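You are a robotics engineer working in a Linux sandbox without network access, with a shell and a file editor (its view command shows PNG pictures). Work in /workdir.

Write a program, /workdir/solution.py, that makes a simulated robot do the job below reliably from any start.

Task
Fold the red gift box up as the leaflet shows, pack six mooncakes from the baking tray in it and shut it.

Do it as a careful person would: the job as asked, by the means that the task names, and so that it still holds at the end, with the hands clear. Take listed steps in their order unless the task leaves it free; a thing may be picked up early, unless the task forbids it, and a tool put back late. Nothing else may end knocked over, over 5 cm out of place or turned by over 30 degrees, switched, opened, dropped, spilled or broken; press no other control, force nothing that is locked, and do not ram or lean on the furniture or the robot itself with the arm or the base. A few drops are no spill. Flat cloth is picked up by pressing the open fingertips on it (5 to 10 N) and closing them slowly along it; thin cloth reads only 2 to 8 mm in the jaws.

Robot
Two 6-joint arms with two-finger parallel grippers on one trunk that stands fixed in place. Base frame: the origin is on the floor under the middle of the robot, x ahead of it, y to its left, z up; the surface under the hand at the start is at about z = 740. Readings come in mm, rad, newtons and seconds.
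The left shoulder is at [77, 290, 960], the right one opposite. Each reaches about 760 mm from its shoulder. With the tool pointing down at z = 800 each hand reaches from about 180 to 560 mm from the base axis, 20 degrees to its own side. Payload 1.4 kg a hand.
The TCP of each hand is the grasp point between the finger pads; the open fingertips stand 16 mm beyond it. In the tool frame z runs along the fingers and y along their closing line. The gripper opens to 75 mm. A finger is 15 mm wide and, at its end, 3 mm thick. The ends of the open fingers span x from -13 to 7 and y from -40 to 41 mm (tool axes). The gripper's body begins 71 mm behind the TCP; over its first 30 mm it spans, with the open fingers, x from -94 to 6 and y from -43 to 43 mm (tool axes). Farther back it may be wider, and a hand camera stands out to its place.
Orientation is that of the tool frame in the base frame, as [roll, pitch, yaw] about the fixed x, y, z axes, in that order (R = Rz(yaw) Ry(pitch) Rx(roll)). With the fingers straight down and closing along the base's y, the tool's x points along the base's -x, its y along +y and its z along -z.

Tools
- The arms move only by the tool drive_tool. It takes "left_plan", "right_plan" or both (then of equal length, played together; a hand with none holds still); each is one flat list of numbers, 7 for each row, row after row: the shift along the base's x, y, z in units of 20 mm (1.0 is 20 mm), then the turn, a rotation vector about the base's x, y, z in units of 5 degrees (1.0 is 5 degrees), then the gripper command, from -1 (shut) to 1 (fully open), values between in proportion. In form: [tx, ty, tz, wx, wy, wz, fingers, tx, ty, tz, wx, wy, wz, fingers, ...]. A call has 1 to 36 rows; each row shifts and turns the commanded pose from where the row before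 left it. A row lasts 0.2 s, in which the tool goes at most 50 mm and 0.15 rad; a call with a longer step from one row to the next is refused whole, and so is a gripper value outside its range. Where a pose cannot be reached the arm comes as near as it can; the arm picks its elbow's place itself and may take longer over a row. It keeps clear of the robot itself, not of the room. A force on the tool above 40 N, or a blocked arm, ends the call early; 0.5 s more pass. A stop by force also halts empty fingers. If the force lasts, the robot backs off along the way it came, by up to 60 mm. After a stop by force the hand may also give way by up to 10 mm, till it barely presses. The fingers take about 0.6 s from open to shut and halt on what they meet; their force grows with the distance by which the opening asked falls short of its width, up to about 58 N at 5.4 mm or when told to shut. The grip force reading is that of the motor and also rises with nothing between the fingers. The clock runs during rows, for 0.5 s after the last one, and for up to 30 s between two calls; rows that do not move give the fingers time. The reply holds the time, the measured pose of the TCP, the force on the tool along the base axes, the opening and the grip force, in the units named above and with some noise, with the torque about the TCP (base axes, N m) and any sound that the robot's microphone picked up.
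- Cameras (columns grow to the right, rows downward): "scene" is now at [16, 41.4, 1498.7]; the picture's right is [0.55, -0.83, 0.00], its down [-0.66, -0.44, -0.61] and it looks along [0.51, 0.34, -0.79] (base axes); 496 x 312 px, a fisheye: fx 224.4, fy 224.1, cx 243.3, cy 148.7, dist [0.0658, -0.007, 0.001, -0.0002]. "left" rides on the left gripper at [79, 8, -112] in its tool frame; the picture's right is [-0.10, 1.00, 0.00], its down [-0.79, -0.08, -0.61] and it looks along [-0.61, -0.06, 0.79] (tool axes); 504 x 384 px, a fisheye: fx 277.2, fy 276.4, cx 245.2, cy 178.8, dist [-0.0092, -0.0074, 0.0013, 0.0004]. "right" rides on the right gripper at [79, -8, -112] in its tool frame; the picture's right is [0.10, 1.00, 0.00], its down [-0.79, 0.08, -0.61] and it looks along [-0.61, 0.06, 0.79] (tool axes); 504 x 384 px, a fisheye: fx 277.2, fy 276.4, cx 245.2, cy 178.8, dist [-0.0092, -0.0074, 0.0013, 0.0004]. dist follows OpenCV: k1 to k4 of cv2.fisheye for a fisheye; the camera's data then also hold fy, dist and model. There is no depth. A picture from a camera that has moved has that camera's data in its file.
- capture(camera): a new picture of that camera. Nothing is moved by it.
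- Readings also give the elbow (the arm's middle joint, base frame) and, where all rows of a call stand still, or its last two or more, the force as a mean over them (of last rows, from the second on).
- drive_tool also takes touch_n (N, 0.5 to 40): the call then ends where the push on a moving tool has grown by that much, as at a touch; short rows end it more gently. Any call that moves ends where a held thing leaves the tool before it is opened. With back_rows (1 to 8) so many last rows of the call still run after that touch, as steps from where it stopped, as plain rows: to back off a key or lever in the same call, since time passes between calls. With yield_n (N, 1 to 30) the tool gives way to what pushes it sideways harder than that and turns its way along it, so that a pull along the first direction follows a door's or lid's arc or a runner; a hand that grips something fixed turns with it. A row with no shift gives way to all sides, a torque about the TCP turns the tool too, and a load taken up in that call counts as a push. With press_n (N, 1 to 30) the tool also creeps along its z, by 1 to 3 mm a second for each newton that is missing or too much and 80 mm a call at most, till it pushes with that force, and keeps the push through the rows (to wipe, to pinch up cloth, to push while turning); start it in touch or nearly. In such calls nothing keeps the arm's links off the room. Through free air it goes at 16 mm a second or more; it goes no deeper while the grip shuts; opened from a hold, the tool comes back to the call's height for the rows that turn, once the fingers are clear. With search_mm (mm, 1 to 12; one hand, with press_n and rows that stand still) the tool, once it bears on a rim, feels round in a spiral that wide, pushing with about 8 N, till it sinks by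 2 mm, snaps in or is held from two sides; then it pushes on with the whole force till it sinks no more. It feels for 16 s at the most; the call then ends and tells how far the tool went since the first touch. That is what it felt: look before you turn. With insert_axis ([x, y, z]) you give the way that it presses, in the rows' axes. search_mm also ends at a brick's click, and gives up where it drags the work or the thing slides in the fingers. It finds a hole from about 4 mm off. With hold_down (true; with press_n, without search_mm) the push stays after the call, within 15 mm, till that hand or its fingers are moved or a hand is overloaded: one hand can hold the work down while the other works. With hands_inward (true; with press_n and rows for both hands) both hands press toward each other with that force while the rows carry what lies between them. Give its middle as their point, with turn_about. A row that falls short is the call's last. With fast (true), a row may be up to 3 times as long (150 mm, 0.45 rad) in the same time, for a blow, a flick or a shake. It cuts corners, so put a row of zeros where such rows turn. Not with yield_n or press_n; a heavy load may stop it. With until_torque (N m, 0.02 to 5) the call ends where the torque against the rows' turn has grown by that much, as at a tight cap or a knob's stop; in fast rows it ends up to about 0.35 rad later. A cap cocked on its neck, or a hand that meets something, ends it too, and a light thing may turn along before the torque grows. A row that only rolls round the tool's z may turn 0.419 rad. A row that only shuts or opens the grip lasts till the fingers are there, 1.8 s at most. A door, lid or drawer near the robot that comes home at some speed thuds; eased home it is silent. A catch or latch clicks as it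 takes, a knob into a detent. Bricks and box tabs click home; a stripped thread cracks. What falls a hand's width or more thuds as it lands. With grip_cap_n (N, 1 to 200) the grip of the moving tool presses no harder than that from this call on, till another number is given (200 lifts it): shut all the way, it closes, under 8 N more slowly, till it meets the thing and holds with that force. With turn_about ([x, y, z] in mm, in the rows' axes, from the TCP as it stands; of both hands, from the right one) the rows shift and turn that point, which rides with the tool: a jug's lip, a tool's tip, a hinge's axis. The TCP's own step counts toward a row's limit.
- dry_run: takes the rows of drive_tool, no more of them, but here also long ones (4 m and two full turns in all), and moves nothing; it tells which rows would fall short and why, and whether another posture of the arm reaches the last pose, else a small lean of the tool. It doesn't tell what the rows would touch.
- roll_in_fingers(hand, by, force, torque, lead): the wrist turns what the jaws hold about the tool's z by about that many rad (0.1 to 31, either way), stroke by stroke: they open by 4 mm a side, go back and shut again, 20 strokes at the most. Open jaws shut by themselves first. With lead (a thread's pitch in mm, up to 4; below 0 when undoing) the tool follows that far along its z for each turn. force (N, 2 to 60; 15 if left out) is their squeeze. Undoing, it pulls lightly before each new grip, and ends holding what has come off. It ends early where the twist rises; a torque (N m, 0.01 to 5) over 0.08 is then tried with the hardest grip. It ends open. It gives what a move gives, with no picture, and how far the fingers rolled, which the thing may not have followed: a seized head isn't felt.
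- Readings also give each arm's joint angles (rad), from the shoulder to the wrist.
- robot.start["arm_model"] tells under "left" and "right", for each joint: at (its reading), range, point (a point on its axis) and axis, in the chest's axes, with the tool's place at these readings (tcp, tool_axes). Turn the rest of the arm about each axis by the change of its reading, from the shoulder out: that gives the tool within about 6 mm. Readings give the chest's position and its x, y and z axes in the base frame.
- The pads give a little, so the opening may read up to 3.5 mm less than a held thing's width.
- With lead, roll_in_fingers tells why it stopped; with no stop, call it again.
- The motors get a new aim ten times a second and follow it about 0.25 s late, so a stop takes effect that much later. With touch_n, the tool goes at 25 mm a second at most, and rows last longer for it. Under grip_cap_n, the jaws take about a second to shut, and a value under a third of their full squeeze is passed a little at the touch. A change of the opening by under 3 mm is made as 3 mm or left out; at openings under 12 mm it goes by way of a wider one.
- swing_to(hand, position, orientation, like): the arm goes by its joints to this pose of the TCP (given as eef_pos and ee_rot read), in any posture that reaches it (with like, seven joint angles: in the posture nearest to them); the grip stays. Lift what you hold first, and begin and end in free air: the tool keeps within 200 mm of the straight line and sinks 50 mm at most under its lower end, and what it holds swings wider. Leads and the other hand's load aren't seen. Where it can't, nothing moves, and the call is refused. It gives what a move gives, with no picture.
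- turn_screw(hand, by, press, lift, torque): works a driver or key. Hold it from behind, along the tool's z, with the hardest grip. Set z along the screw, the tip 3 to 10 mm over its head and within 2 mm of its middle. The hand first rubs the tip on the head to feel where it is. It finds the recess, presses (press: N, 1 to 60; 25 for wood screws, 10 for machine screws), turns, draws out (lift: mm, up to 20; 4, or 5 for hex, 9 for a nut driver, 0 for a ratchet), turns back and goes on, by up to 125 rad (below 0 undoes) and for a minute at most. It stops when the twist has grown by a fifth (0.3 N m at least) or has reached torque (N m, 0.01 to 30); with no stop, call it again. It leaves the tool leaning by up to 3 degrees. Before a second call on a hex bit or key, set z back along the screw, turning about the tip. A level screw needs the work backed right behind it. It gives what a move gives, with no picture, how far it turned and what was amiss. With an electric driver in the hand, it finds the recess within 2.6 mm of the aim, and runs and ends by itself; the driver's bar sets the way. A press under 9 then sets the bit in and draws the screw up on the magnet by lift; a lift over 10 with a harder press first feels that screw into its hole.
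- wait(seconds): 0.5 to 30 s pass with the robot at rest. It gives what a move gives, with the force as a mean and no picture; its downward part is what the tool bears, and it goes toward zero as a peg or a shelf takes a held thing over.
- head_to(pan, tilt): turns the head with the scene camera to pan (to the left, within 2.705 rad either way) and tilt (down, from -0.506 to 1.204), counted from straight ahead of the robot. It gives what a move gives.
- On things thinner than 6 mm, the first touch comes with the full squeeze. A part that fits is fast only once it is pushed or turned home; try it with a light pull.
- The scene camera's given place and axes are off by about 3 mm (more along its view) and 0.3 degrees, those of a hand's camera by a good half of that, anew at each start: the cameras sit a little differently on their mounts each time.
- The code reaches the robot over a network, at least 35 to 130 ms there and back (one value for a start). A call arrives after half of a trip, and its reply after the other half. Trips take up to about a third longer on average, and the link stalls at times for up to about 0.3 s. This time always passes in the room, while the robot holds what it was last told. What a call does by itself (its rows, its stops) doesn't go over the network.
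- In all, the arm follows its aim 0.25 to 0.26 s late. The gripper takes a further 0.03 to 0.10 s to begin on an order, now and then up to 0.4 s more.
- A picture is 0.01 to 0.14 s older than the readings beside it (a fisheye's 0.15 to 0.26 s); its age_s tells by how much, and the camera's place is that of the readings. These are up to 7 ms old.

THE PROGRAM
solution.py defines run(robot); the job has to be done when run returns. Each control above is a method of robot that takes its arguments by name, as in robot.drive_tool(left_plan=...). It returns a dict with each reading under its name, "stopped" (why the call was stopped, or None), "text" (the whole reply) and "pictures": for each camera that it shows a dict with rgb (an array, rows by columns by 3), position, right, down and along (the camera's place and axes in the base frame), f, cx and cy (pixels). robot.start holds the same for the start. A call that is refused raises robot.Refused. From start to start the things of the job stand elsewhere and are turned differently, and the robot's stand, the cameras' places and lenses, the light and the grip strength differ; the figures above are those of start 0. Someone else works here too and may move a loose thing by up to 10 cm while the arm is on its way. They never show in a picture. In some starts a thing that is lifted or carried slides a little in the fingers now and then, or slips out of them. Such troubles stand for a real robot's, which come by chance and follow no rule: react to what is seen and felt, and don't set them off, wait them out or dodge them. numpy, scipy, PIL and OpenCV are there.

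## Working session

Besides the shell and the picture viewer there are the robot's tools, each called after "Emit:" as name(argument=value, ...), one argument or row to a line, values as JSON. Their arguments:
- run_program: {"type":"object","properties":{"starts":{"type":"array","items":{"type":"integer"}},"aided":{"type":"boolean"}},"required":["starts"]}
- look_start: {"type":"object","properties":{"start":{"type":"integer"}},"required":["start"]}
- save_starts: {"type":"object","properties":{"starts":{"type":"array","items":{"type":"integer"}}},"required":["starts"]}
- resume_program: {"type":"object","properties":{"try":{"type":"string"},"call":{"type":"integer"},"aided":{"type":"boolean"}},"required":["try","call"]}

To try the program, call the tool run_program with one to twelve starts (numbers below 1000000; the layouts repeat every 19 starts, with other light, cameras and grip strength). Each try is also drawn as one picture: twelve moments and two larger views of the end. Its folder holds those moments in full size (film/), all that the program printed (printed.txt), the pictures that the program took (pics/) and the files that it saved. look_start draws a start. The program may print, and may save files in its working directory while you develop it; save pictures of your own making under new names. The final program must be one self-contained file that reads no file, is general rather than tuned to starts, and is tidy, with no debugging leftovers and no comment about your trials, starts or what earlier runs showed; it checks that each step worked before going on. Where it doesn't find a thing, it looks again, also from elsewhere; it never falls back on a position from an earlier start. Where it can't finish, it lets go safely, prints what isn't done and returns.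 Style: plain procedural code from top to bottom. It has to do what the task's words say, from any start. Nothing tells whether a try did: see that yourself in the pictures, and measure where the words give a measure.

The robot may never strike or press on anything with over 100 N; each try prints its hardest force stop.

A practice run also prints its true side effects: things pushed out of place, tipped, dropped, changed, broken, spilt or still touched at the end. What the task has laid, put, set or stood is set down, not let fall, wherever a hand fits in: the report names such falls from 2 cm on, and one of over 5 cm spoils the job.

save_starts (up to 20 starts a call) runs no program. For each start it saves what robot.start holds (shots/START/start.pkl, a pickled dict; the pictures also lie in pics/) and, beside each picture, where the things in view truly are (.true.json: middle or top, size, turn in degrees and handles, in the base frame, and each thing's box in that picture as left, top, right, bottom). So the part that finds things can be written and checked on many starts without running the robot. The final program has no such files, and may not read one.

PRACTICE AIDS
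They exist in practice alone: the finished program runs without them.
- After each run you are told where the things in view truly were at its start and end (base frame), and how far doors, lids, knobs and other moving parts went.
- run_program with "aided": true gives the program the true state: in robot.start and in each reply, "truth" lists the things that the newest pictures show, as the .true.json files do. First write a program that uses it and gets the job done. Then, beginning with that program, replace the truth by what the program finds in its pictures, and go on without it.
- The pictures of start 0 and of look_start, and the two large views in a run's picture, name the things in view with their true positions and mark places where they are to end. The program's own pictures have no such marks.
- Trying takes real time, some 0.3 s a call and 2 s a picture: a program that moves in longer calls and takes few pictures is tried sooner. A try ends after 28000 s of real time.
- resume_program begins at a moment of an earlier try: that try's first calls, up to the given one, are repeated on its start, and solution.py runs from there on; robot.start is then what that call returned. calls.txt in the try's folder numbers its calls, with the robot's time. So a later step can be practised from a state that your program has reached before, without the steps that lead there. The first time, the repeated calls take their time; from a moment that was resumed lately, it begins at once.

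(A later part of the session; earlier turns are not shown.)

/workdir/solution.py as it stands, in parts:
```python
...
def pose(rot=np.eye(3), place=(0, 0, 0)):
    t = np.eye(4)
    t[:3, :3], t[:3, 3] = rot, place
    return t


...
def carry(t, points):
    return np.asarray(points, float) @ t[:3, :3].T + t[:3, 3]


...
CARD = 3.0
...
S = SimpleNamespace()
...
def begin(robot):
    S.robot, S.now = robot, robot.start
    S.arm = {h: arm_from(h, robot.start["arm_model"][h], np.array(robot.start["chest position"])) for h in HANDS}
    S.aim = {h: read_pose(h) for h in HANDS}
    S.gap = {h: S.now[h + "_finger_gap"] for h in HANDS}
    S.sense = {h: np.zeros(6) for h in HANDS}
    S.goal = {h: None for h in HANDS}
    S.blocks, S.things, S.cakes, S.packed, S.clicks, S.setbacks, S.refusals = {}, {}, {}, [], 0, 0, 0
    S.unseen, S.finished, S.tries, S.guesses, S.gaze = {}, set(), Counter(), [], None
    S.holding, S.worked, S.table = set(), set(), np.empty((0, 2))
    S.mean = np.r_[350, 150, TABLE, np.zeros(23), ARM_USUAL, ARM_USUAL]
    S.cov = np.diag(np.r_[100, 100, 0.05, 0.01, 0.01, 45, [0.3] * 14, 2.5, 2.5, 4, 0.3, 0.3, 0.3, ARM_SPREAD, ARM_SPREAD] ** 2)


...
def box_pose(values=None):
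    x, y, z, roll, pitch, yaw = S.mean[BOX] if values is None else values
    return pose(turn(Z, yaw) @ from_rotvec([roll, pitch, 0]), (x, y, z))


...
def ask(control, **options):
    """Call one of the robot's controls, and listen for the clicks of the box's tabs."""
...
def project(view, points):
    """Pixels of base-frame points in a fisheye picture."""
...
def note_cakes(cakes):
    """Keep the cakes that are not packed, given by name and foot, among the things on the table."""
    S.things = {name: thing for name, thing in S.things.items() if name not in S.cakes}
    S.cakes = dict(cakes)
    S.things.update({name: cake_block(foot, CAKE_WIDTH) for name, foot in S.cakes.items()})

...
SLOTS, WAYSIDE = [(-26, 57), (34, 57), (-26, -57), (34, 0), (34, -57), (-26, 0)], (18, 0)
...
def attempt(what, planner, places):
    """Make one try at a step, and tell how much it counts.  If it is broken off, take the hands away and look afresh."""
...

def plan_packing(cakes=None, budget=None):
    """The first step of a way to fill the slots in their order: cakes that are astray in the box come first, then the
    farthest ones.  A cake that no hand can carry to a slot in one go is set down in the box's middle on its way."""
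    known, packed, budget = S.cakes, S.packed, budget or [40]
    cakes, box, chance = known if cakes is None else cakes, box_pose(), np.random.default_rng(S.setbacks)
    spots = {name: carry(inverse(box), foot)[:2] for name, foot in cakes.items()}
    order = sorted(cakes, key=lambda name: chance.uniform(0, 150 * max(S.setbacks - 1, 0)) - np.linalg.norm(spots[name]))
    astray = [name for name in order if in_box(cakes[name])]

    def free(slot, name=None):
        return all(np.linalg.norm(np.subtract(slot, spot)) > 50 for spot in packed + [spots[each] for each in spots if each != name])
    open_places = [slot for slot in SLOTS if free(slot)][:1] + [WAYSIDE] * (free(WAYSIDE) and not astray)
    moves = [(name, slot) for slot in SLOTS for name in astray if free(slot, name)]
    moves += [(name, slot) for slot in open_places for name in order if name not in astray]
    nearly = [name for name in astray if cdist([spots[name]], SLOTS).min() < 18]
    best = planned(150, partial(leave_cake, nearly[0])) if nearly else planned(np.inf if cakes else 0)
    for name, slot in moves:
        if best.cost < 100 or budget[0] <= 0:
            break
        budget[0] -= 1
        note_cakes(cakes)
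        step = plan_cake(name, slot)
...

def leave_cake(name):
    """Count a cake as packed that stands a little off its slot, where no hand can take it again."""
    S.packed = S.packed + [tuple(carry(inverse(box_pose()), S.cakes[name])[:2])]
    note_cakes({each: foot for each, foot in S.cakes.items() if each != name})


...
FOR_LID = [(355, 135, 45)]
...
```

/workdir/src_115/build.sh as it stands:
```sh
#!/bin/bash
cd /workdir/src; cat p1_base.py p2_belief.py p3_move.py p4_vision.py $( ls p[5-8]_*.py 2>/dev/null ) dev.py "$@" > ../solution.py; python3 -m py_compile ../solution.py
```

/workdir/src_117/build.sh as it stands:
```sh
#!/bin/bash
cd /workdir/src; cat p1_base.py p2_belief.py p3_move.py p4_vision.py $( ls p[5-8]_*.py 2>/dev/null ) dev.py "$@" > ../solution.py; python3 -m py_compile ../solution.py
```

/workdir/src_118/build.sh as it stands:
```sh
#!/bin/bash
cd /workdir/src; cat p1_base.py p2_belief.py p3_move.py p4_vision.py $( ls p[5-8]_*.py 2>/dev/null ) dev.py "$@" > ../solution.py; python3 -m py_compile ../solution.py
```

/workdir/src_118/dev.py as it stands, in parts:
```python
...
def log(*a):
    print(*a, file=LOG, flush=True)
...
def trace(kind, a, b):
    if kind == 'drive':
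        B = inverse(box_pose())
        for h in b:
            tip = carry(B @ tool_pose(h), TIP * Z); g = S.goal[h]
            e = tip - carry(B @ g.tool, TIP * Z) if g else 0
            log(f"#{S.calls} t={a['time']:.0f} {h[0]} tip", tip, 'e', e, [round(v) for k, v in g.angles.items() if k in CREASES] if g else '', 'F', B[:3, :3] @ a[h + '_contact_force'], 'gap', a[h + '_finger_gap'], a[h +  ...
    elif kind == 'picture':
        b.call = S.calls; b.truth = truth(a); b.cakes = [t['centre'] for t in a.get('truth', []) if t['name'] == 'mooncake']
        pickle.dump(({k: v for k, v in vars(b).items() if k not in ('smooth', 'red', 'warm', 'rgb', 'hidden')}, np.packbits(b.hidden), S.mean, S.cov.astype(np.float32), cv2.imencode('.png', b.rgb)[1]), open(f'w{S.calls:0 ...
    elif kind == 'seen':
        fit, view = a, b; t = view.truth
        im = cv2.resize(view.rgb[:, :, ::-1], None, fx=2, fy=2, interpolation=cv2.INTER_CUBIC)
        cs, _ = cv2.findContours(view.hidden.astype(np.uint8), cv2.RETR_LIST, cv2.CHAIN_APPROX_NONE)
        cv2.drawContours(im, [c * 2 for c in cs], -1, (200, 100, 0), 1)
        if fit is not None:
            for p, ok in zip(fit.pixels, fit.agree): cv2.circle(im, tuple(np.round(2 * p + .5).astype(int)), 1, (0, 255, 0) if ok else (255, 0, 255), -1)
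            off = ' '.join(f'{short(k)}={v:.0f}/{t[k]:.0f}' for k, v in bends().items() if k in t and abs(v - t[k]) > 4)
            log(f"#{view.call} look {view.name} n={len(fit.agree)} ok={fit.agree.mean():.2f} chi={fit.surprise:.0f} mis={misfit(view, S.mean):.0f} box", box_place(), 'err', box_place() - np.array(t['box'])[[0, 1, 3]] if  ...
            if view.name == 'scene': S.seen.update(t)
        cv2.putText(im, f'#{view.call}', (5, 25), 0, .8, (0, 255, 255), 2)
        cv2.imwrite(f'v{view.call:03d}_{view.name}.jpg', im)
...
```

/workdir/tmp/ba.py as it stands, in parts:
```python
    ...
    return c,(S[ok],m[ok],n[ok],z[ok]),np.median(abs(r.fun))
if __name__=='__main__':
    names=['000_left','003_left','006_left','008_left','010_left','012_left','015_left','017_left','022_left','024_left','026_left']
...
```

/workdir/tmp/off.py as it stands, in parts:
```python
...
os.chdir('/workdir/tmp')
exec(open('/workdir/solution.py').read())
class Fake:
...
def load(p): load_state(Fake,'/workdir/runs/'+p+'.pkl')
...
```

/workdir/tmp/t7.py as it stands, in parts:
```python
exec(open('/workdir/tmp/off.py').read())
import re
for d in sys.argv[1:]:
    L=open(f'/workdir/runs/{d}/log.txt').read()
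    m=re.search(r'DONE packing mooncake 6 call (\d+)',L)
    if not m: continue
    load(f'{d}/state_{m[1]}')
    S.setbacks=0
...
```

View /workdir/runs/118_start128/film.png

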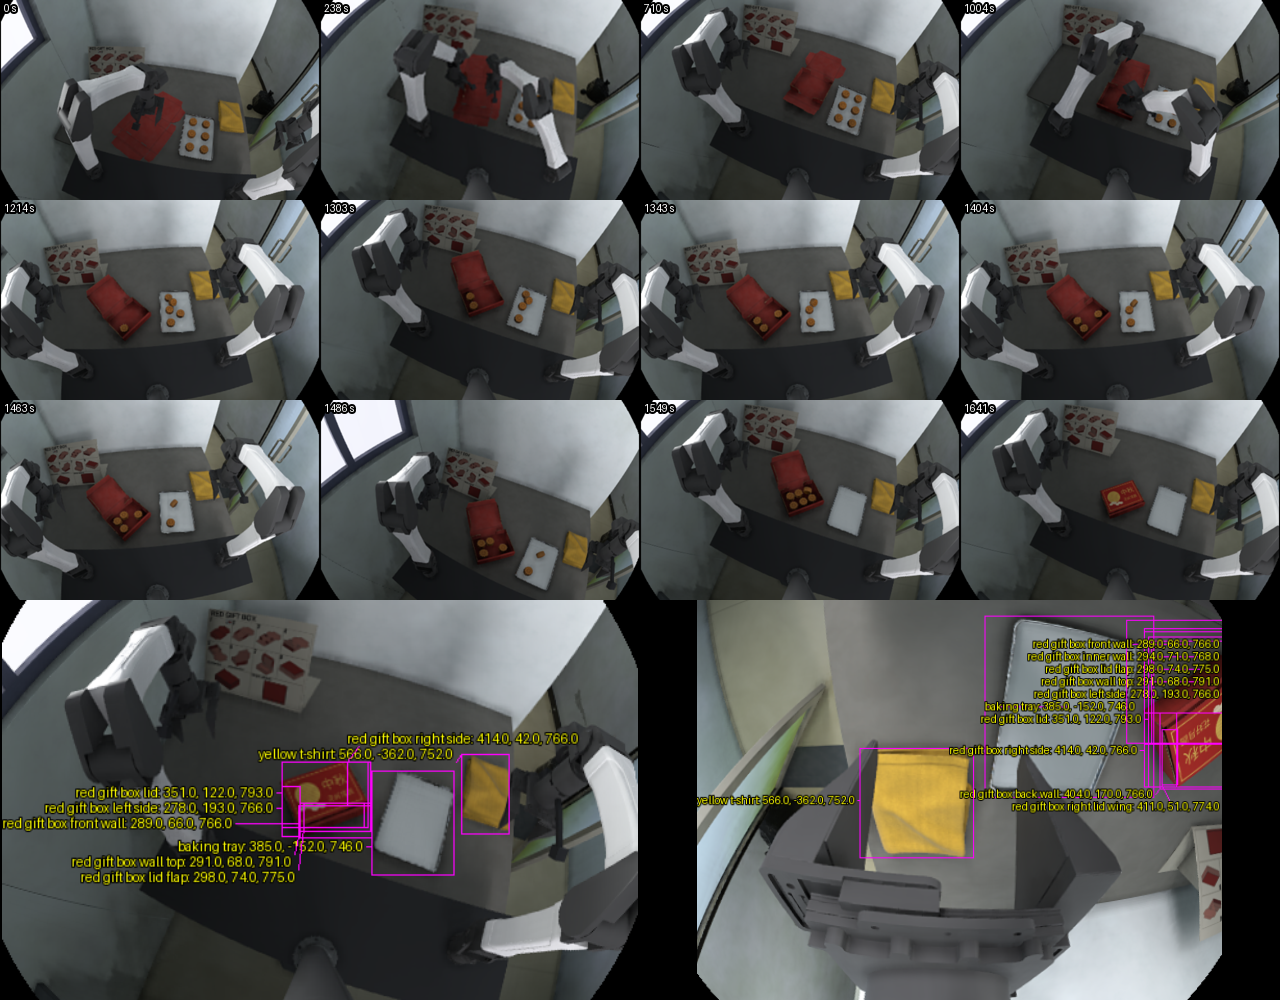

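```bash
cd /workdir; cat > tmp/mont.py <<'E'
import sys,glob,os,json,cv2,numpy as np
exec(open('/workdir/solution.py').read())
def crop(f,size=230,half=150):
    j=json.load(open(f[:-4]+'.json')); im=cv2.imread(f)
    v=SimpleNamespace(pose=pose(np.transpose([j['right'],j['down'],j['along']]),j['position']),dist=j['dist'],focal=np.array([j['f'],j['fy']]),centre=np.array([j['cx'],j['cy']]))
    g=np.stack(np.meshgrid(np.linspace(half,-half,size),np.linspace(half,-half,size),indexing='ij'),-1)
    p=project(v,np.dstack([g+(350,130),np.full(g.shape[:2],768)])).astype(np.float32)
    o=cv2.remap(im,p[...,0],p[...,1],cv2.INTER_CUBIC)
    return np.clip(o*(200/np.percentile(o,99.5)),0,255).astype(np.uint8)
tiles=[]
for d in sys.argv[2:]:
    fs=sorted(glob.glob(f'/workdir/runs/{d}/pics/*_scene.png'),key=lambda f:int(os.path.basename(f).split('_')[0]))
    def orange(f):
        c=crop(f).astype(float); b,g,r=np.moveaxis(c,2,0); return ((r-b>0.4*r+4)&((g-b)/(r-b+1e-3)>0.3)&(r>70)).sum()
    full=max(fs[-14:-2],key=orange)
    t=np.vstack([crop(full),crop(fs[-1])]); cv2.putText(t,d[-3:]+' #'+os.path.basename(full)[:3],(3,16),0,.5,(0,255,255),1); tiles.append(t)
while len(tiles)%6: tiles.append(0*tiles[0])
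cv2.imwrite(sys.argv[1],np.vstack([np.hstack(tiles[i:i+6]) for i in range(0,len(tiles),6)]))
E
python3 tmp/mont.py tmp/m118.png $(cd runs; ls -d 118_start*)
```

```text
(no output)
```

View /workdir/tmp/m118.png

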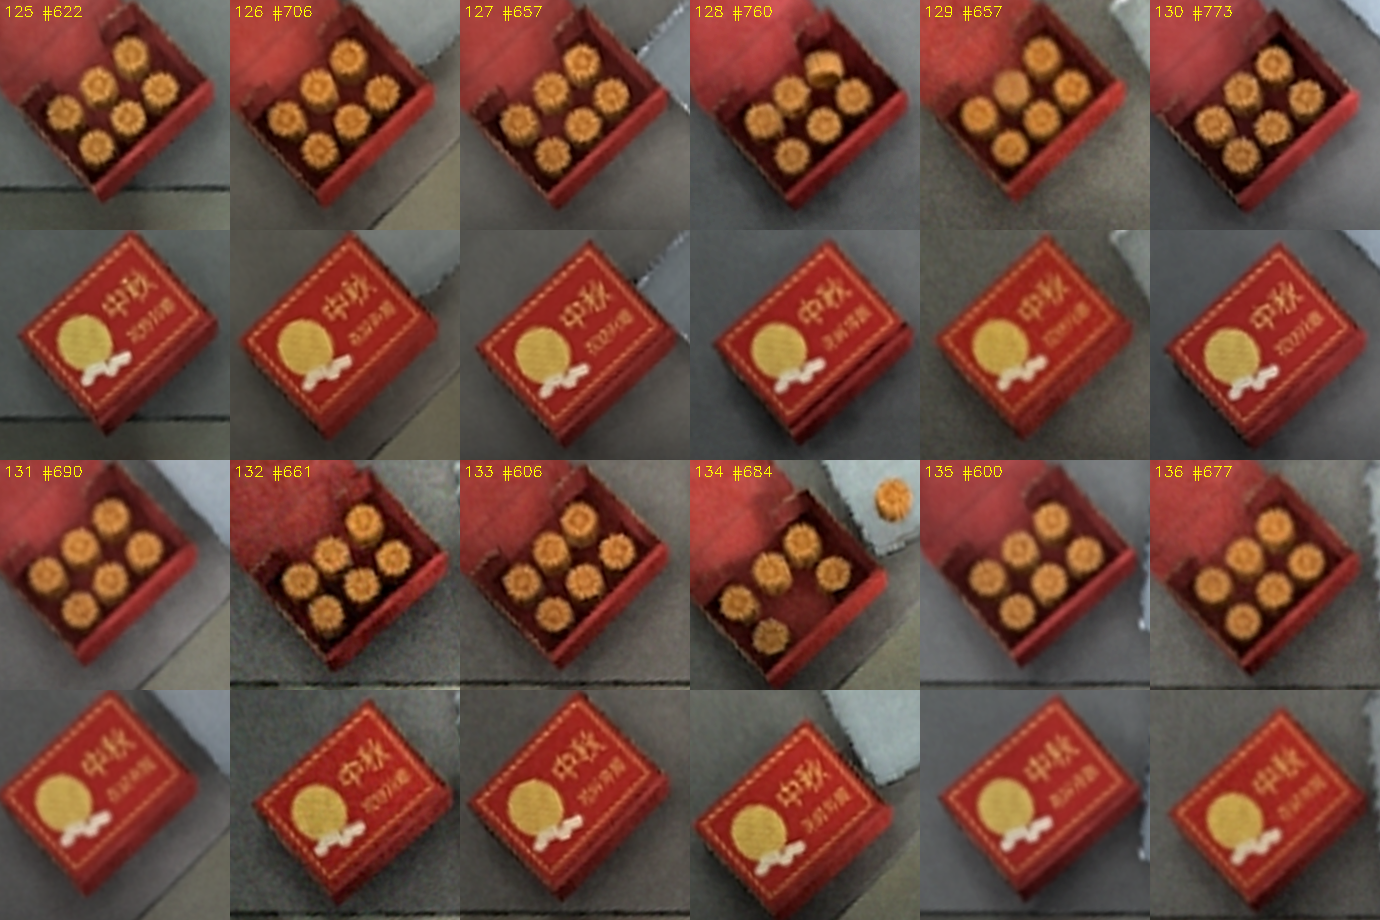

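```bash
cd /workdir; cat > tmp/mont2.py <<'E'
import sys,glob,os,json,cv2,numpy as np
exec(open('/workdir/solution.py').read())
def load_view(f):
    j=json.load(open(f[:-4]+'.json')); im=cv2.imread(f)
    return SimpleNamespace(im=im,pose=pose(np.transpose([j['right'],j['down'],j['along']]),j['position']),dist=j['dist'],focal=np.array([j['f'],j['fy']]),centre=np.array([j['cx'],j['cy']]))
def crop(f,c,size=230,half=230):
    v=load_view(f)
    g=np.stack(np.meshgrid(np.linspace(half,-half,size),np.linspace(half,-half,size),indexing='ij'),-1)
    p=project(v,np.dstack([g+c,np.full(g.shape[:2],768)])).astype(np.float32)
    o=cv2.remap(v.im,p[...,0],p[...,1],cv2.INTER_CUBIC)
    return np.clip(o*(220/np.percentile(o,99.5)),0,255).astype(np.uint8)
if __name__=='__main__':
  rows=[]
  for a in sys.argv[2:]:
    d,*ns=a.split(':'); row=[]
    fs=sorted(glob.glob(f'/workdir/runs/{d}/pics/*_scene.png'),key=lambda f:int(os.path.basename(f).split('_')[0]))
    for n in ns:
        f=next(f for f in fs if int(os.path.basename(f).split('_')[0])>=int(n))
        t=crop(f,(410,0)); cv2.putText(t,d[-3:]+' #'+os.path.basename(f)[:3],(3,16),0,.5,(0,255,255),1); row.append(t)
    rows.append(np.hstack(row+[0*row[0]]*(6-len(row))))
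  cv2.imwrite(sys.argv[1],np.vstack(rows))
E
for s in 125 127 128 129 134; do echo $s $(ls runs/118_start$s/pics | grep png | sed 's/.png//; s/_scene/s/; s/_left/l/; s/_right/r/' | awk '{n=$0+0; if(n>470) print}' | tr '\n' ' '); done; head -3 runs/118_start128/calls.txt; grep -h "CAKE_GRIP =" src_*/p6*.py runs/0[0-9][0-9]_*/solution.py runs/10*/solution.py 2>/dev/null | sort | uniq -c
```

```text
125 472s 474l 479l 481s 483l 490l 492s 494r 497r 502r 511r 513s 515r 520r 525r 533r 535s 537r 542r 547r 551r 553s 555r 560r 565r 571r 573s 575r 579r 587s 589r 592r 597r 598s 602r 604s 606l 609l 614l 615s 620l 622s 624l 635r 645l 659s 661l 666l 668s
127 488r 492s 494r 498l 506l 509s 511l 512s 517l 519s 521l 528l 530s 532r 535r 540r 544r 546s 548r 554r 559r 565r 567s 569r 575r 580r 585r 587s 589r 595r 603s 605l 608l 613l 614s 619l 621s 623l 627l 632l 633s 638l 640s 642l 645l 650l 651s 655l 657s 659l 670r 680l 694s 696l 701l 703s
128 471l 474s 476l 477s 482l 484s 486l 493l 495s 497r 500r 507s 509s 511s 512l 513r 515l 518r 522r 525r 530r 534r 536s 538s 540s 541l 542r 544l 547r 551r 554s 556s 558s 559l 560r 562l 565r 569r 575r 580r 581s 585r 587s 589s 591s 592l 593r 595l 598r 602r 608r 611s 613s 615s 618r 621r 626r 631r 633s 635s 637s 640l 647l 654s 656s 658s 659l 660r 663l 666s 668s 670s 671l 672r 675l 680l 685l 689l 691s 693s 695s 696l 697r 700l 703s 705s 707s 708l 709r 712l 715s 717s 719s 720l 721r 724r 727r 732r 733s 739r 741s 743r 749r 754r 758r 760s 762l 773r 783l 795s 797l 802l 804s
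129 472r 475s 477l 482l 484s 486r 492l 500l 503s 505l 510l 512s 514l 521l 523s 525r 528r 535s 537s 539s 540l 541r 544r 550r 555r 560r 562s 564r 567r 572r 577r 579s 581r 585r 590r 594r 596s 598r 604r 609r 613r 615s 617l 622l 627l 628s 633l 635s 637l 643l 648l 649s 655l 657s 659l 670r 680l 694s 696l 701l 703s
134 473l 475s 477l 509r 512s 514l 537r 541s 543r 544s 548l 556l 559s 561l 562s 567l 569s 571l 572s 579l 581s 583r 590r 595r 603r 605s 607r 611r 616r 621r 622s 624s 626l 630l 635l 636s 642l 643s 645s 647l 651l 656l 662l 664s 666l 673l 678l 682l 684s 686l 691l 696l 697s 702l 703s 705s 707l 718r 728l 742s 744l 749l 751s
1 2.2 s drive_tool
2 3.4 s head_to
3 3.4 s capture
     81 CAKE_GRIP = 2.0      # N that hold a cake without a dent
      1 CAKE_GRIP = 3.0
      1 CAKE_GRIP = 3.0      # N that hold a cake without a dent
      1 CAKE_GRIP = 3.5
      1 CAKE_WIDTH, CAKE_HEIGHT, CAKE_GRIP = 49.0, 25.0, 3.5
```

```bash
cd /workdir; python3 tmp/mont2.py tmp/m2.png 118_start128:495:507:536:581:633:654 118_start129:523:535:562:579:596:615 118_start125:573:587:604:622 118_start127:587:603:621:640 118_start134:684:705; grep -l -E "CAKE_GRIP.*3\.[05]" runs/*/solution.py
```

```text
runs/070_start2/solution.py
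runs/071_start2/solution.py
runs/072_start2/solution.py
runs/088_start9/solution.py
```

View /workdir/tmp/m2.png

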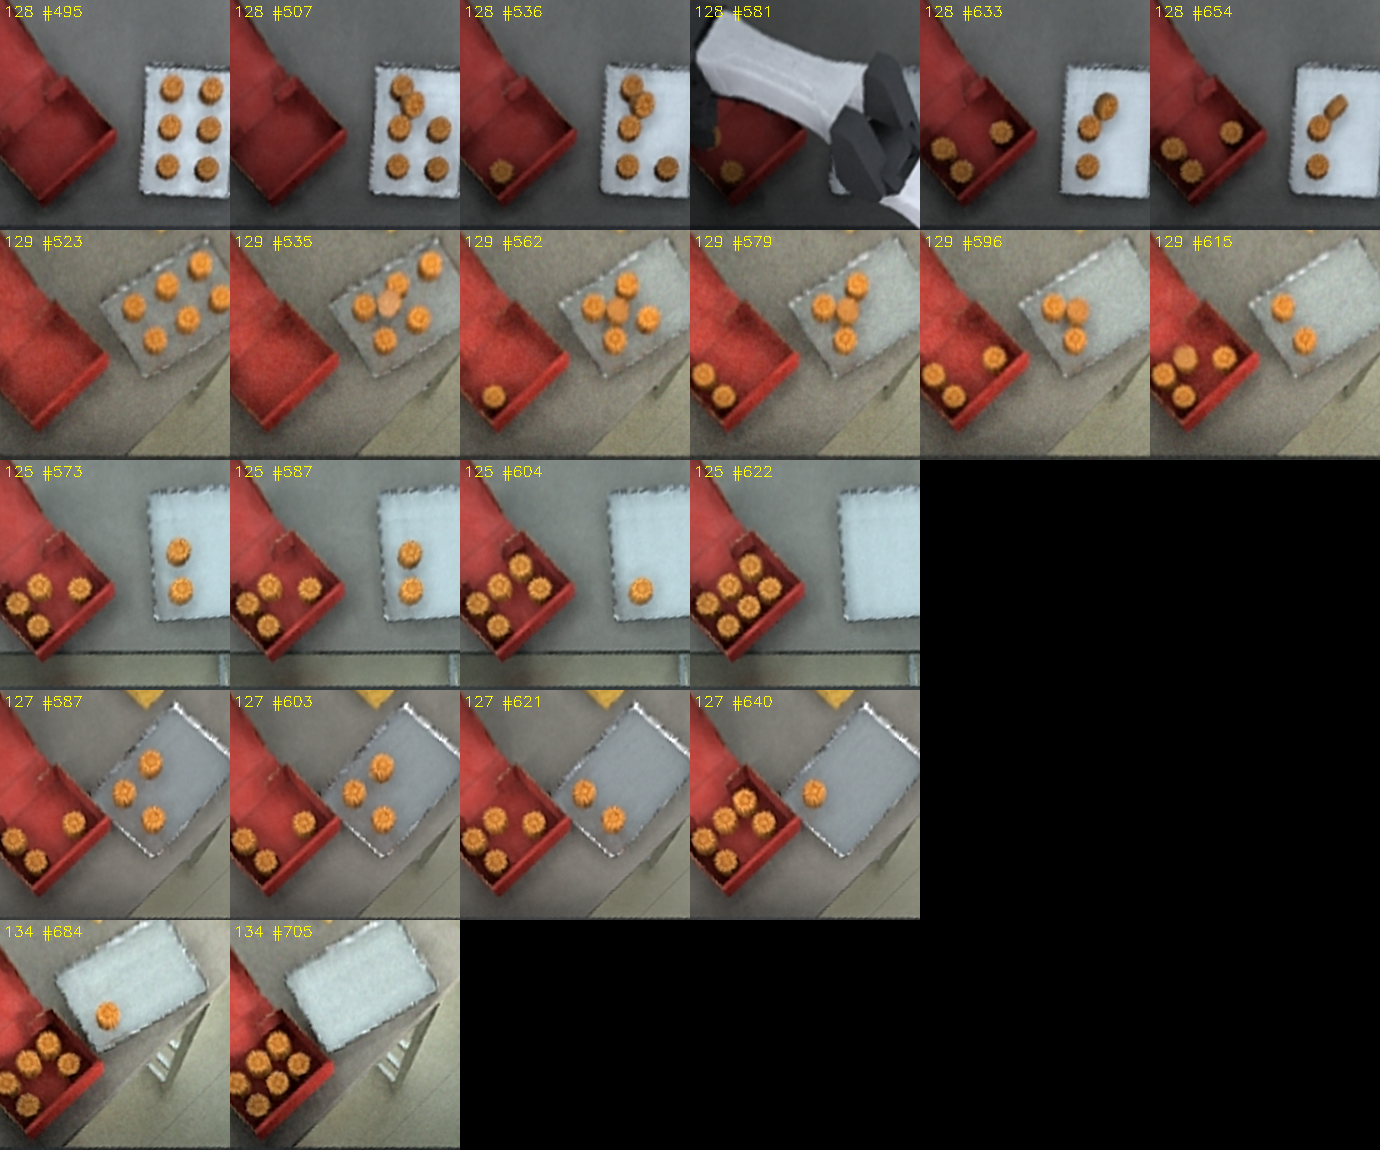

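```bash
cd /workdir; python3 - <<'E'
import cv2,numpy as np
L=['128/pics/547_right','128/pics/618_right','128/pics/640_left','128/pics/663_left','128/pics/724_right','128/pics/727_right','129/pics/544_right','129/pics/598_right','129/pics/604_right']
T=[]
for l in L:
    im=cv2.imread(f'runs/118_start{l}.png'); im=cv2.resize(im,(441,336),interpolation=cv2.INTER_AREA); cv2.putText(im,l[:3]+l[8:],(3,16),0,.5,(0,255,255),1); T.append(im)
cv2.imwrite('tmp/m3.png',np.vstack([np.hstack(T[i:i+3]) for i in range(0,9,3)]))
E
for d in 114_start91 115_start97 115_start99; do awk '/^=====/{s=$0} /^TROUBLE/{if (s~/packing/) print s, $0}' runs/$d/log.txt; done; python3 -c "
import json;print([t for t in json.load(open('/workdir/shots/3/pics/000_scene.true.json'))['things'] if t['name'] in('mooncake','baking tray')][:7:3])"; cat tmp/rs.py; cat tmp/resume.json | head -c 600
```

```text
===== packing mooncake 5 TROUBLE a stroke was cut short
===== packing mooncake 5 TROUBLE a stroke was cut short
===== packing mooncake 1 TROUBLE a stroke was cut short
===== packing mooncake 3 TROUBLE a stroke was cut short
[{'name': 'mooncake', 'centre': [305.0, -79.0, 756.0], 'size': [49.0, 49.0, 25.0], 'yaw': 96.0, 'tilt': 0, 'foot_top_z': [744.0, 769.0], 'box': [247, 243, 261, 259]}, {'name': 'mooncake', 'centre': [473.0, -140.0, 756.0], 'size': [49.0, 49.0, 25.0], 'yaw': -179.0, 'tilt': 0, 'foot_top_z': [744.0, 769.0], 'box': [256, 200, 270, 215]}]
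# rs.py DIR CALL STOP stepwise [done]
import sys,json,os
d,c,stop,sw=sys.argv[1:5]; p='/workdir/tmp/resume.json'
j=json.load(open(p)) if os.path.exists(p) else {}
t=open(f'/workdir/runs/{d}/calls.txt').read().split('\n')[int(c)-1].split(); assert t[0]==c,t
j={k:v for k,v in j.items() if abs(float(k)-float(t[1]))>0.5}
j[t[1]]=[f'/workdir/runs/{d}/state_{c}.pkl',None if stop=='-' else stop,int(sw),int(sys.argv[5]) if len(sys.argv)>5 else 0]
assert os.path.exists(j[t[1]][0]); json.dump(j,open(p,'w')); print(t[1],j[t[1]])
{"1455.1": ["/workdir/tmp/adopt48.pkl", null, 1, 40], "1405.0": ["/workdir/tmp/adopt51.pkl", null, 1, 40], "1377.4": ["/workdir/runs/106_start33/state_633.pkl", null, 1, 0], "1426.9": ["/workdir/runs/106_start56/state_641.pkl", null, 1, 0], "805.3": ["/workdir/runs/106_start48/state_355.pkl", "starting the back wall", 0, 0], "644.7": ["/workdir/runs/106_start50/state_272.pkl", "starting the back wall", 0, 0], "1392.7": ["/workdir/runs/106_start62/state_628.pkl", null, 1, 0]}
```

View /workdir/tmp/m3.png

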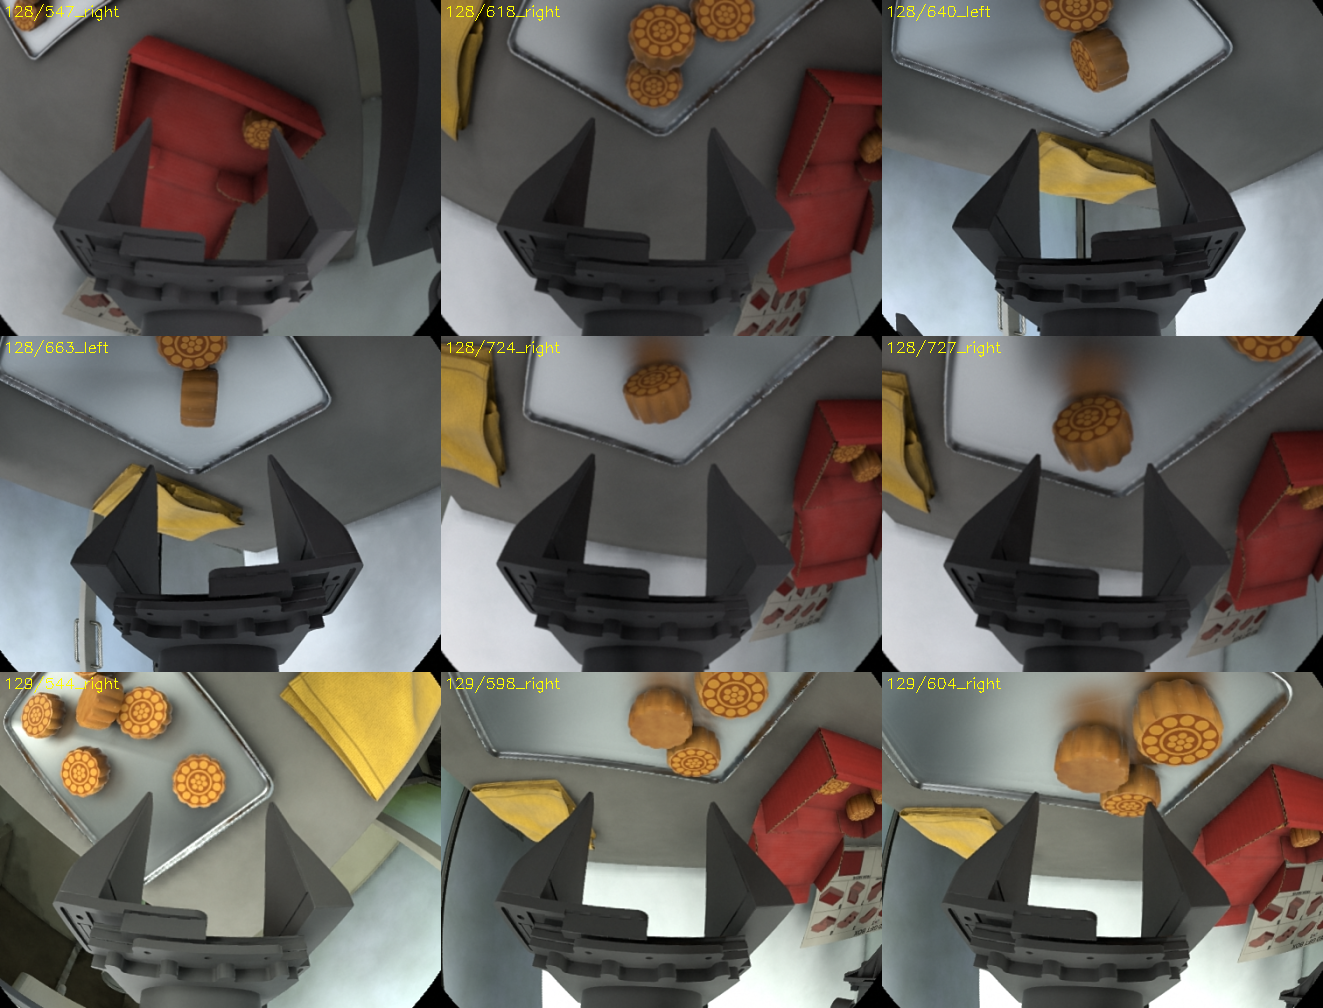

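```bash
cd /workdir/src; python3 - <<'E'
import sys
sys.path.insert(0,'/workdir/tmp'); from ed import F
with F('dev.py') as f:
    f.rep("b.cakes = [t['centre'] for t","b.cakes = [(*t['centre'], t['tilt'], t['yaw']) for t")
E
./build.sh; cd ..; cp solution.py tmp/sol_dev118.py
cat > tmp/t9.py <<'E'
exec(open('/workdir/tmp/off.py').read().replace('/workdir/solution.py','/workdir/tmp/sol_dev118.py'))
import re, inspect as I
src=open('/workdir/tmp/sol_dev118.py').read()
body=src[src.index('def plan_packing('):src.index('def leave_cake')]
def over(name,cakes,end):
    way=np.linspace(cakes[name],end,20)
    return sum(cdist([f],way).min()<50 for n,f in cakes.items() if n!=name)
body2=body.replace('plan_packing','plan_packing2').replace("for name in order if name not in astray]","for name in sorted(order,key=lambda n:over(n,cakes,carry(box,(*slot,CARD)))>0) if name not in astray]")
exec(body2)
for d in sys.argv[1:]:
    L=open(f'/workdir/runs/{d}/log.txt').read()
    m=re.search(r'DONE making room for the cakes call (\d+)',L)
    out=[]
    for P in (plan_packing,plan_packing2):
        load(f'{d}/state_{m[1]}'); S.setbacks=0; seq=[]; t=time.time()
        for k in range(9):
            if not S.cakes: break
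            b=[40]; p=P(None,b)
            if not np.isfinite(p.cost) or p.make.func is not pack_cake: seq.append('X'); break
            hand,stroke,name,slot=p.make.args; end=carry(box_pose(),(*slot,CARD))
            r=stroke.args[2]; lean=np.degrees(np.arctan2(r[2,0],-r[2,2]))
            seq.append(f"{hand[0]}{lean:.0f}{'W'*(slot==WAYSIDE)}{'!'*over(name,S.cakes,end)}"+(f'[{p.cost:.0f},{40-b[0]}]' if k==0 else ''))
            if slot==WAYSIDE: note_cakes({**S.cakes,name:end})
            else: S.packed=S.packed+[slot]; note_cakes({n:f for n,f in S.cakes.items() if n!=name})
        out.append(' '.join(seq))
    print(d[4:],int(d.split('start')[1])%19,' || '.join(out),flush=True)
E
OMP_NUM_THREADS=1 nohup python3 tmp/t9.py 115_start95 115_start96 115_start97 115_start98 115_start99 115_start100 115_start101 115_start102 115_start103 115_start104 115_start105 115_start106 117_start107 117_start108 117_start109 117_start110 117_start111 117_start112 117_start113 > tmp/o1.txt 2>&1 &
cat > tmp/exp.py <<'E'
def cakes_true():
    r = ask('capture', camera='scene')
    return [(*np.round(t['centre']).astype(int).tolist(), t['tilt']) for t in r['truth'] if t['name'] == 'mooncake']
S.setbacks = 0
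attempt('cake', plan_packing, FOR_LID)
print(cakes_true())
E
python3 tmp/rs.py 117_start110 488 - 0
```

```text
1232.0 ['/workdir/runs/117_start110/state_488.pkl', None, 0, 0]
```

Emit:
resume_program(
  try="117_start110",
  call=488,
  aided=true,
)

```text
start 110: the program ran to its end; ended at 1288 s after 30 calls; force stops 0; side effects: mooncake was let fall 3 cm into its place; picture: runs/119_start110/film.png
truly, at the start (base frame, mm): red gift box middle [295.0, 119.0, 741.0], turned -39.0 degrees; mooncake middle [490.0, -47.0, 756.0], turned 32.0 degrees; red gift box inside top [296.0, 120.0, 743.0], turned -39.0 degrees; mooncake middle [508.0, -225.0, 756.0], turned 117.0 degrees; mooncake middle [423.0, -89.0, 756.0], turned 49.0 degrees; mooncake middle [465.0, -157.0, 756.0], turned 83.0 degrees; mooncake middle [576.0, -182.0, 756.0], turned 100.0 degrees; mooncake middle [533.0, -114.0, 756.0], turned 66.0 degrees; red gift box back wall middle [359.0, 197.0, 741.0], turned to -0.0 degrees (shut 90.0, open 0.0); red gift box front wall middle [231.0, 40.0, 741.0], turned to -0.0 degrees (shut 90.0, open 0.0); red gift box right side middle [393.0, 39.0, 741.0], turned to 0.0 degrees (shut 90.0, open 0.0); red gift box left side middle [197.0, 198.0, 741.0], turned to 0.0 degrees (shut 90.0, open 0.0); red gift box wall top middle [214.0, 18.0, 741.0], turned to -0.0 degrees (shut 90.0, open 0.0); red gift box right back ear middle [456.0, 117.0, 741.0], turned to 0.0 degrees (shut 90.0, open 0.0); red gift box left back ear middle [261.0, 276.0, 741.0], turned to 0.0 degrees (shut 90.0, open 0.0); red gift box right front ear middle [328.0, -40.0, 741.0], turned to -0.0 degrees (shut 90.0, open 0.0)
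truly, at the end (base frame, mm): red gift box middle [344.0, 103.0, 741.0], turned -37.0 degrees; mooncake middle [429.0, -126.0, 769.0], turned 160.0 degrees; red gift box inside top [345.0, 104.0, 743.0], turned -37.0 degrees; mooncake middle [490.0, -47.0, 756.0], turned 32.0 degrees; mooncake middle [422.0, -89.0, 756.0], turned 49.0 degrees; mooncake middle [469.0, -162.0, 756.0], turned 83.0 degrees; mooncake middle [576.0, -182.0, 756.0], turned 100.0 degrees; mooncake middle [533.0, -115.0, 756.0], turned 66.0 degrees; red gift box left lid wing middle [370.0, 296.0, 824.0], turned to 97.3 degrees (shut 90.0, open 0.0); red gift box lid flap middle [485.0, 293.0, 865.0], turned to 60.4 degrees (shut 90.0, open 0.0); red gift box lid middle [450.0, 246.0, 807.0], turned to -0.6 degrees (shut 90.0, open 0.0); gift box leaflet middle [346.0, 661.0, 873.0], turned -42.0 degrees; red gift box left back ear middle [329.0, 206.0, 766.0], turned to 87.8 degrees (shut 90.0, open 0.0); red gift box left side middle [262.0, 163.0, 766.0], turned to 90.2 degrees (shut 90.0, open 0.0); red gift box back wall middle [402.0, 181.0, 755.0], turned to 33.0 degrees (shut 90.0, open 0.0); red gift box right lid wing middle [521.0, 184.0, 824.0], turned to 98.2 degrees (shut 90.0, open 0.0)
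truly, parts that move: red gift box back wall turns from 90 (shut) to 0 (open) degrees: -0 at the start, -1.4 to 86.5 on the way, 33 at the end; red gift box front wall turns from 90 (shut) to 0 (open) degrees: -0 at the start, -0 to 91.1 on the way, 89.5 at the end; red gift box right side turns from 90 (shut) to 0 (open) degrees: 0 at the start, 0 to 142 on the way, 90.1 at the end; red gift box left side turns from 90 (shut) to 0 (open) degrees: 0 at the start, 0 to 140.6 on the way, 90.2 at the end; red gift box wall top turns from 90 (shut) to 0 (open) degrees: -0 at the start, -0 to 98.1 on the way, 81.2 at the end; red gift box right back ear turns from 90 (shut) to 0 (open) degrees: 0 at the start, -16.3 to 151.2 on the way, 86.2 at the end; red gift box left back ear turns from 90 (shut) to 0 (open) degrees: 0 at the start, -12.5 to 154.6 on the way, 87.8 at the end; red gift box right front ear turns from 90 (shut) to 0 (open) degrees: -0 at the start, -16.4 to 140.3 on the way, 89.6 at the end
Broken off while cake: a stroke was cut short.
[(429, -126, 769, 55), (490, -47, 756, 0), (422, -89, 756, 0), (469, -162, 756, 0), (576, -182, 756, 0), (533, -115, 756, 0)]
```

```bash
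cd /workdir; cat tmp/o1.txt; ls; cat tmp/exp.py; ps aux | grep python | head
```

```text
start95 0 r-24!![13,6] r-24! r-8! r-24 l-24 l-24 || r8[9,6] l8 r-8 r-24 l-24 l-24
start96 1 r-32!!![15,19] r-32!! l-32! l-24W! l8 l-16 l-8 || l8[14,19] l-32 l8 r-32W l8 l-24 r-16
start97 2 r0![11,6] r-24! l8! l-24 l-24 l-24 || r8[11,6] l-16 r-8 l-24 l-24 l-24
start98 3 l0![13,6] l-24! l-32! l0 l-24 l-24 || l0[13,6] l0 l16 l-32 l-24 l-24
start99 4 r0!![12,6] r-24! r-8! r-24 l-24 l-24 || r8[10,6] l8 r-8 r-24 l-24 l-24
start100 5 r-24!![14,6] r-32! r-8! l-40 l-24 l-24 || r16[13,6] l-24 r-8 l-40 l-24 r-16
start101 6 r-24!![10,6] r-24! r-8! r-24 l-24 l-24 || r8[10,6] l-16 r-8 r-24 l-24 l-24
start102 7 r16!![14,6] l-32!! l-32! l0 l-24 l-24 || l0[13,6] l8 l-32 l0 l-32 r-16
start103 8 r-32!!![13,6] r-24!!! l-32!! r-16!! l-24! l-24 || r-32!!![13,6] r-24!!! l-32!! r-16!! l-24! l-24
start104 9 r-24!![21,6] r-48!! r-16! r-32! r-24 r-24 || r8[17,6] r-24 r-24 r-24 r-32 r-40
start105 10 r-24!![21,8] r-48!!! r-24! r-40! l-32 r-16 || l-32[19,6] r-40 l-32 r-40 r-24 r-24
start106 11 r-24!![12,6] r-24! r-8! r-24 r-24 l-24 || r16[10,6] r-24 r-8 r-24 l-24 r-8
start107 12 l-32!![21,9] r-24! l-40! l16 l-24 l-24 || l16[19,10] l-32 l-40 l0 l-24 r-24
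start108 13 r16!!![14,6] r-32!! r-8!! r-24! l-24! l-24 || l0[12,6] l0 r-8 r-24 r-24 r-16
start109 14 r16!![12,6] r-24! r-8! r-24 l-24 l-24 || r16[10,6] l8 r-8 r-24 l-24 r-8
start110 15 r8!![11,6] r-24!! r0! r16! l-24 r0 || l8[11,6] r-24 r0 r8 r-24 r-16
start111 16 r16![14,6] r-32! r-32! l-24 l-24 r-24 || r8[14,6] l-24 r-8 r-32 l-32 r-32
start112 17 r8![13,8] r-24! l-40!! l-24 l-24 l-24 || l-24[12,7] l8 r-8 l-40 l-24 r-24
start113 18 r-24!![11,6] l8! r-8! l-24 l-8 l-24 || l-24[13,6] r-24 r-8 l8 l-16 l-24
__pycache__
f.sh
final_096.py
final_118.py
last.sh
pics
runs
s.sh
shots
solution.py
src
src_080
src_082
src_089
src_094
src_095
src_096
src_106
src_108
src_110
src_114
src_115
src_117
src_118
src_before_pipeline
src_ctx_a
start0
sum.sh
tmp
v.sh
def cakes_true():
    r = ask('capture', camera='scene')
    return [(*np.round(t['centre']).astype(int).tolist(), t['tilt']) for t in r['truth'] if t['name'] == 'mooncake']
S.setbacks = 0
attempt('cake', plan_packing, FOR_LID)
print(cakes_true())
agent     9977  0.0  0.0   4320  2688 ?        S    02:54   0:00 grep python
```

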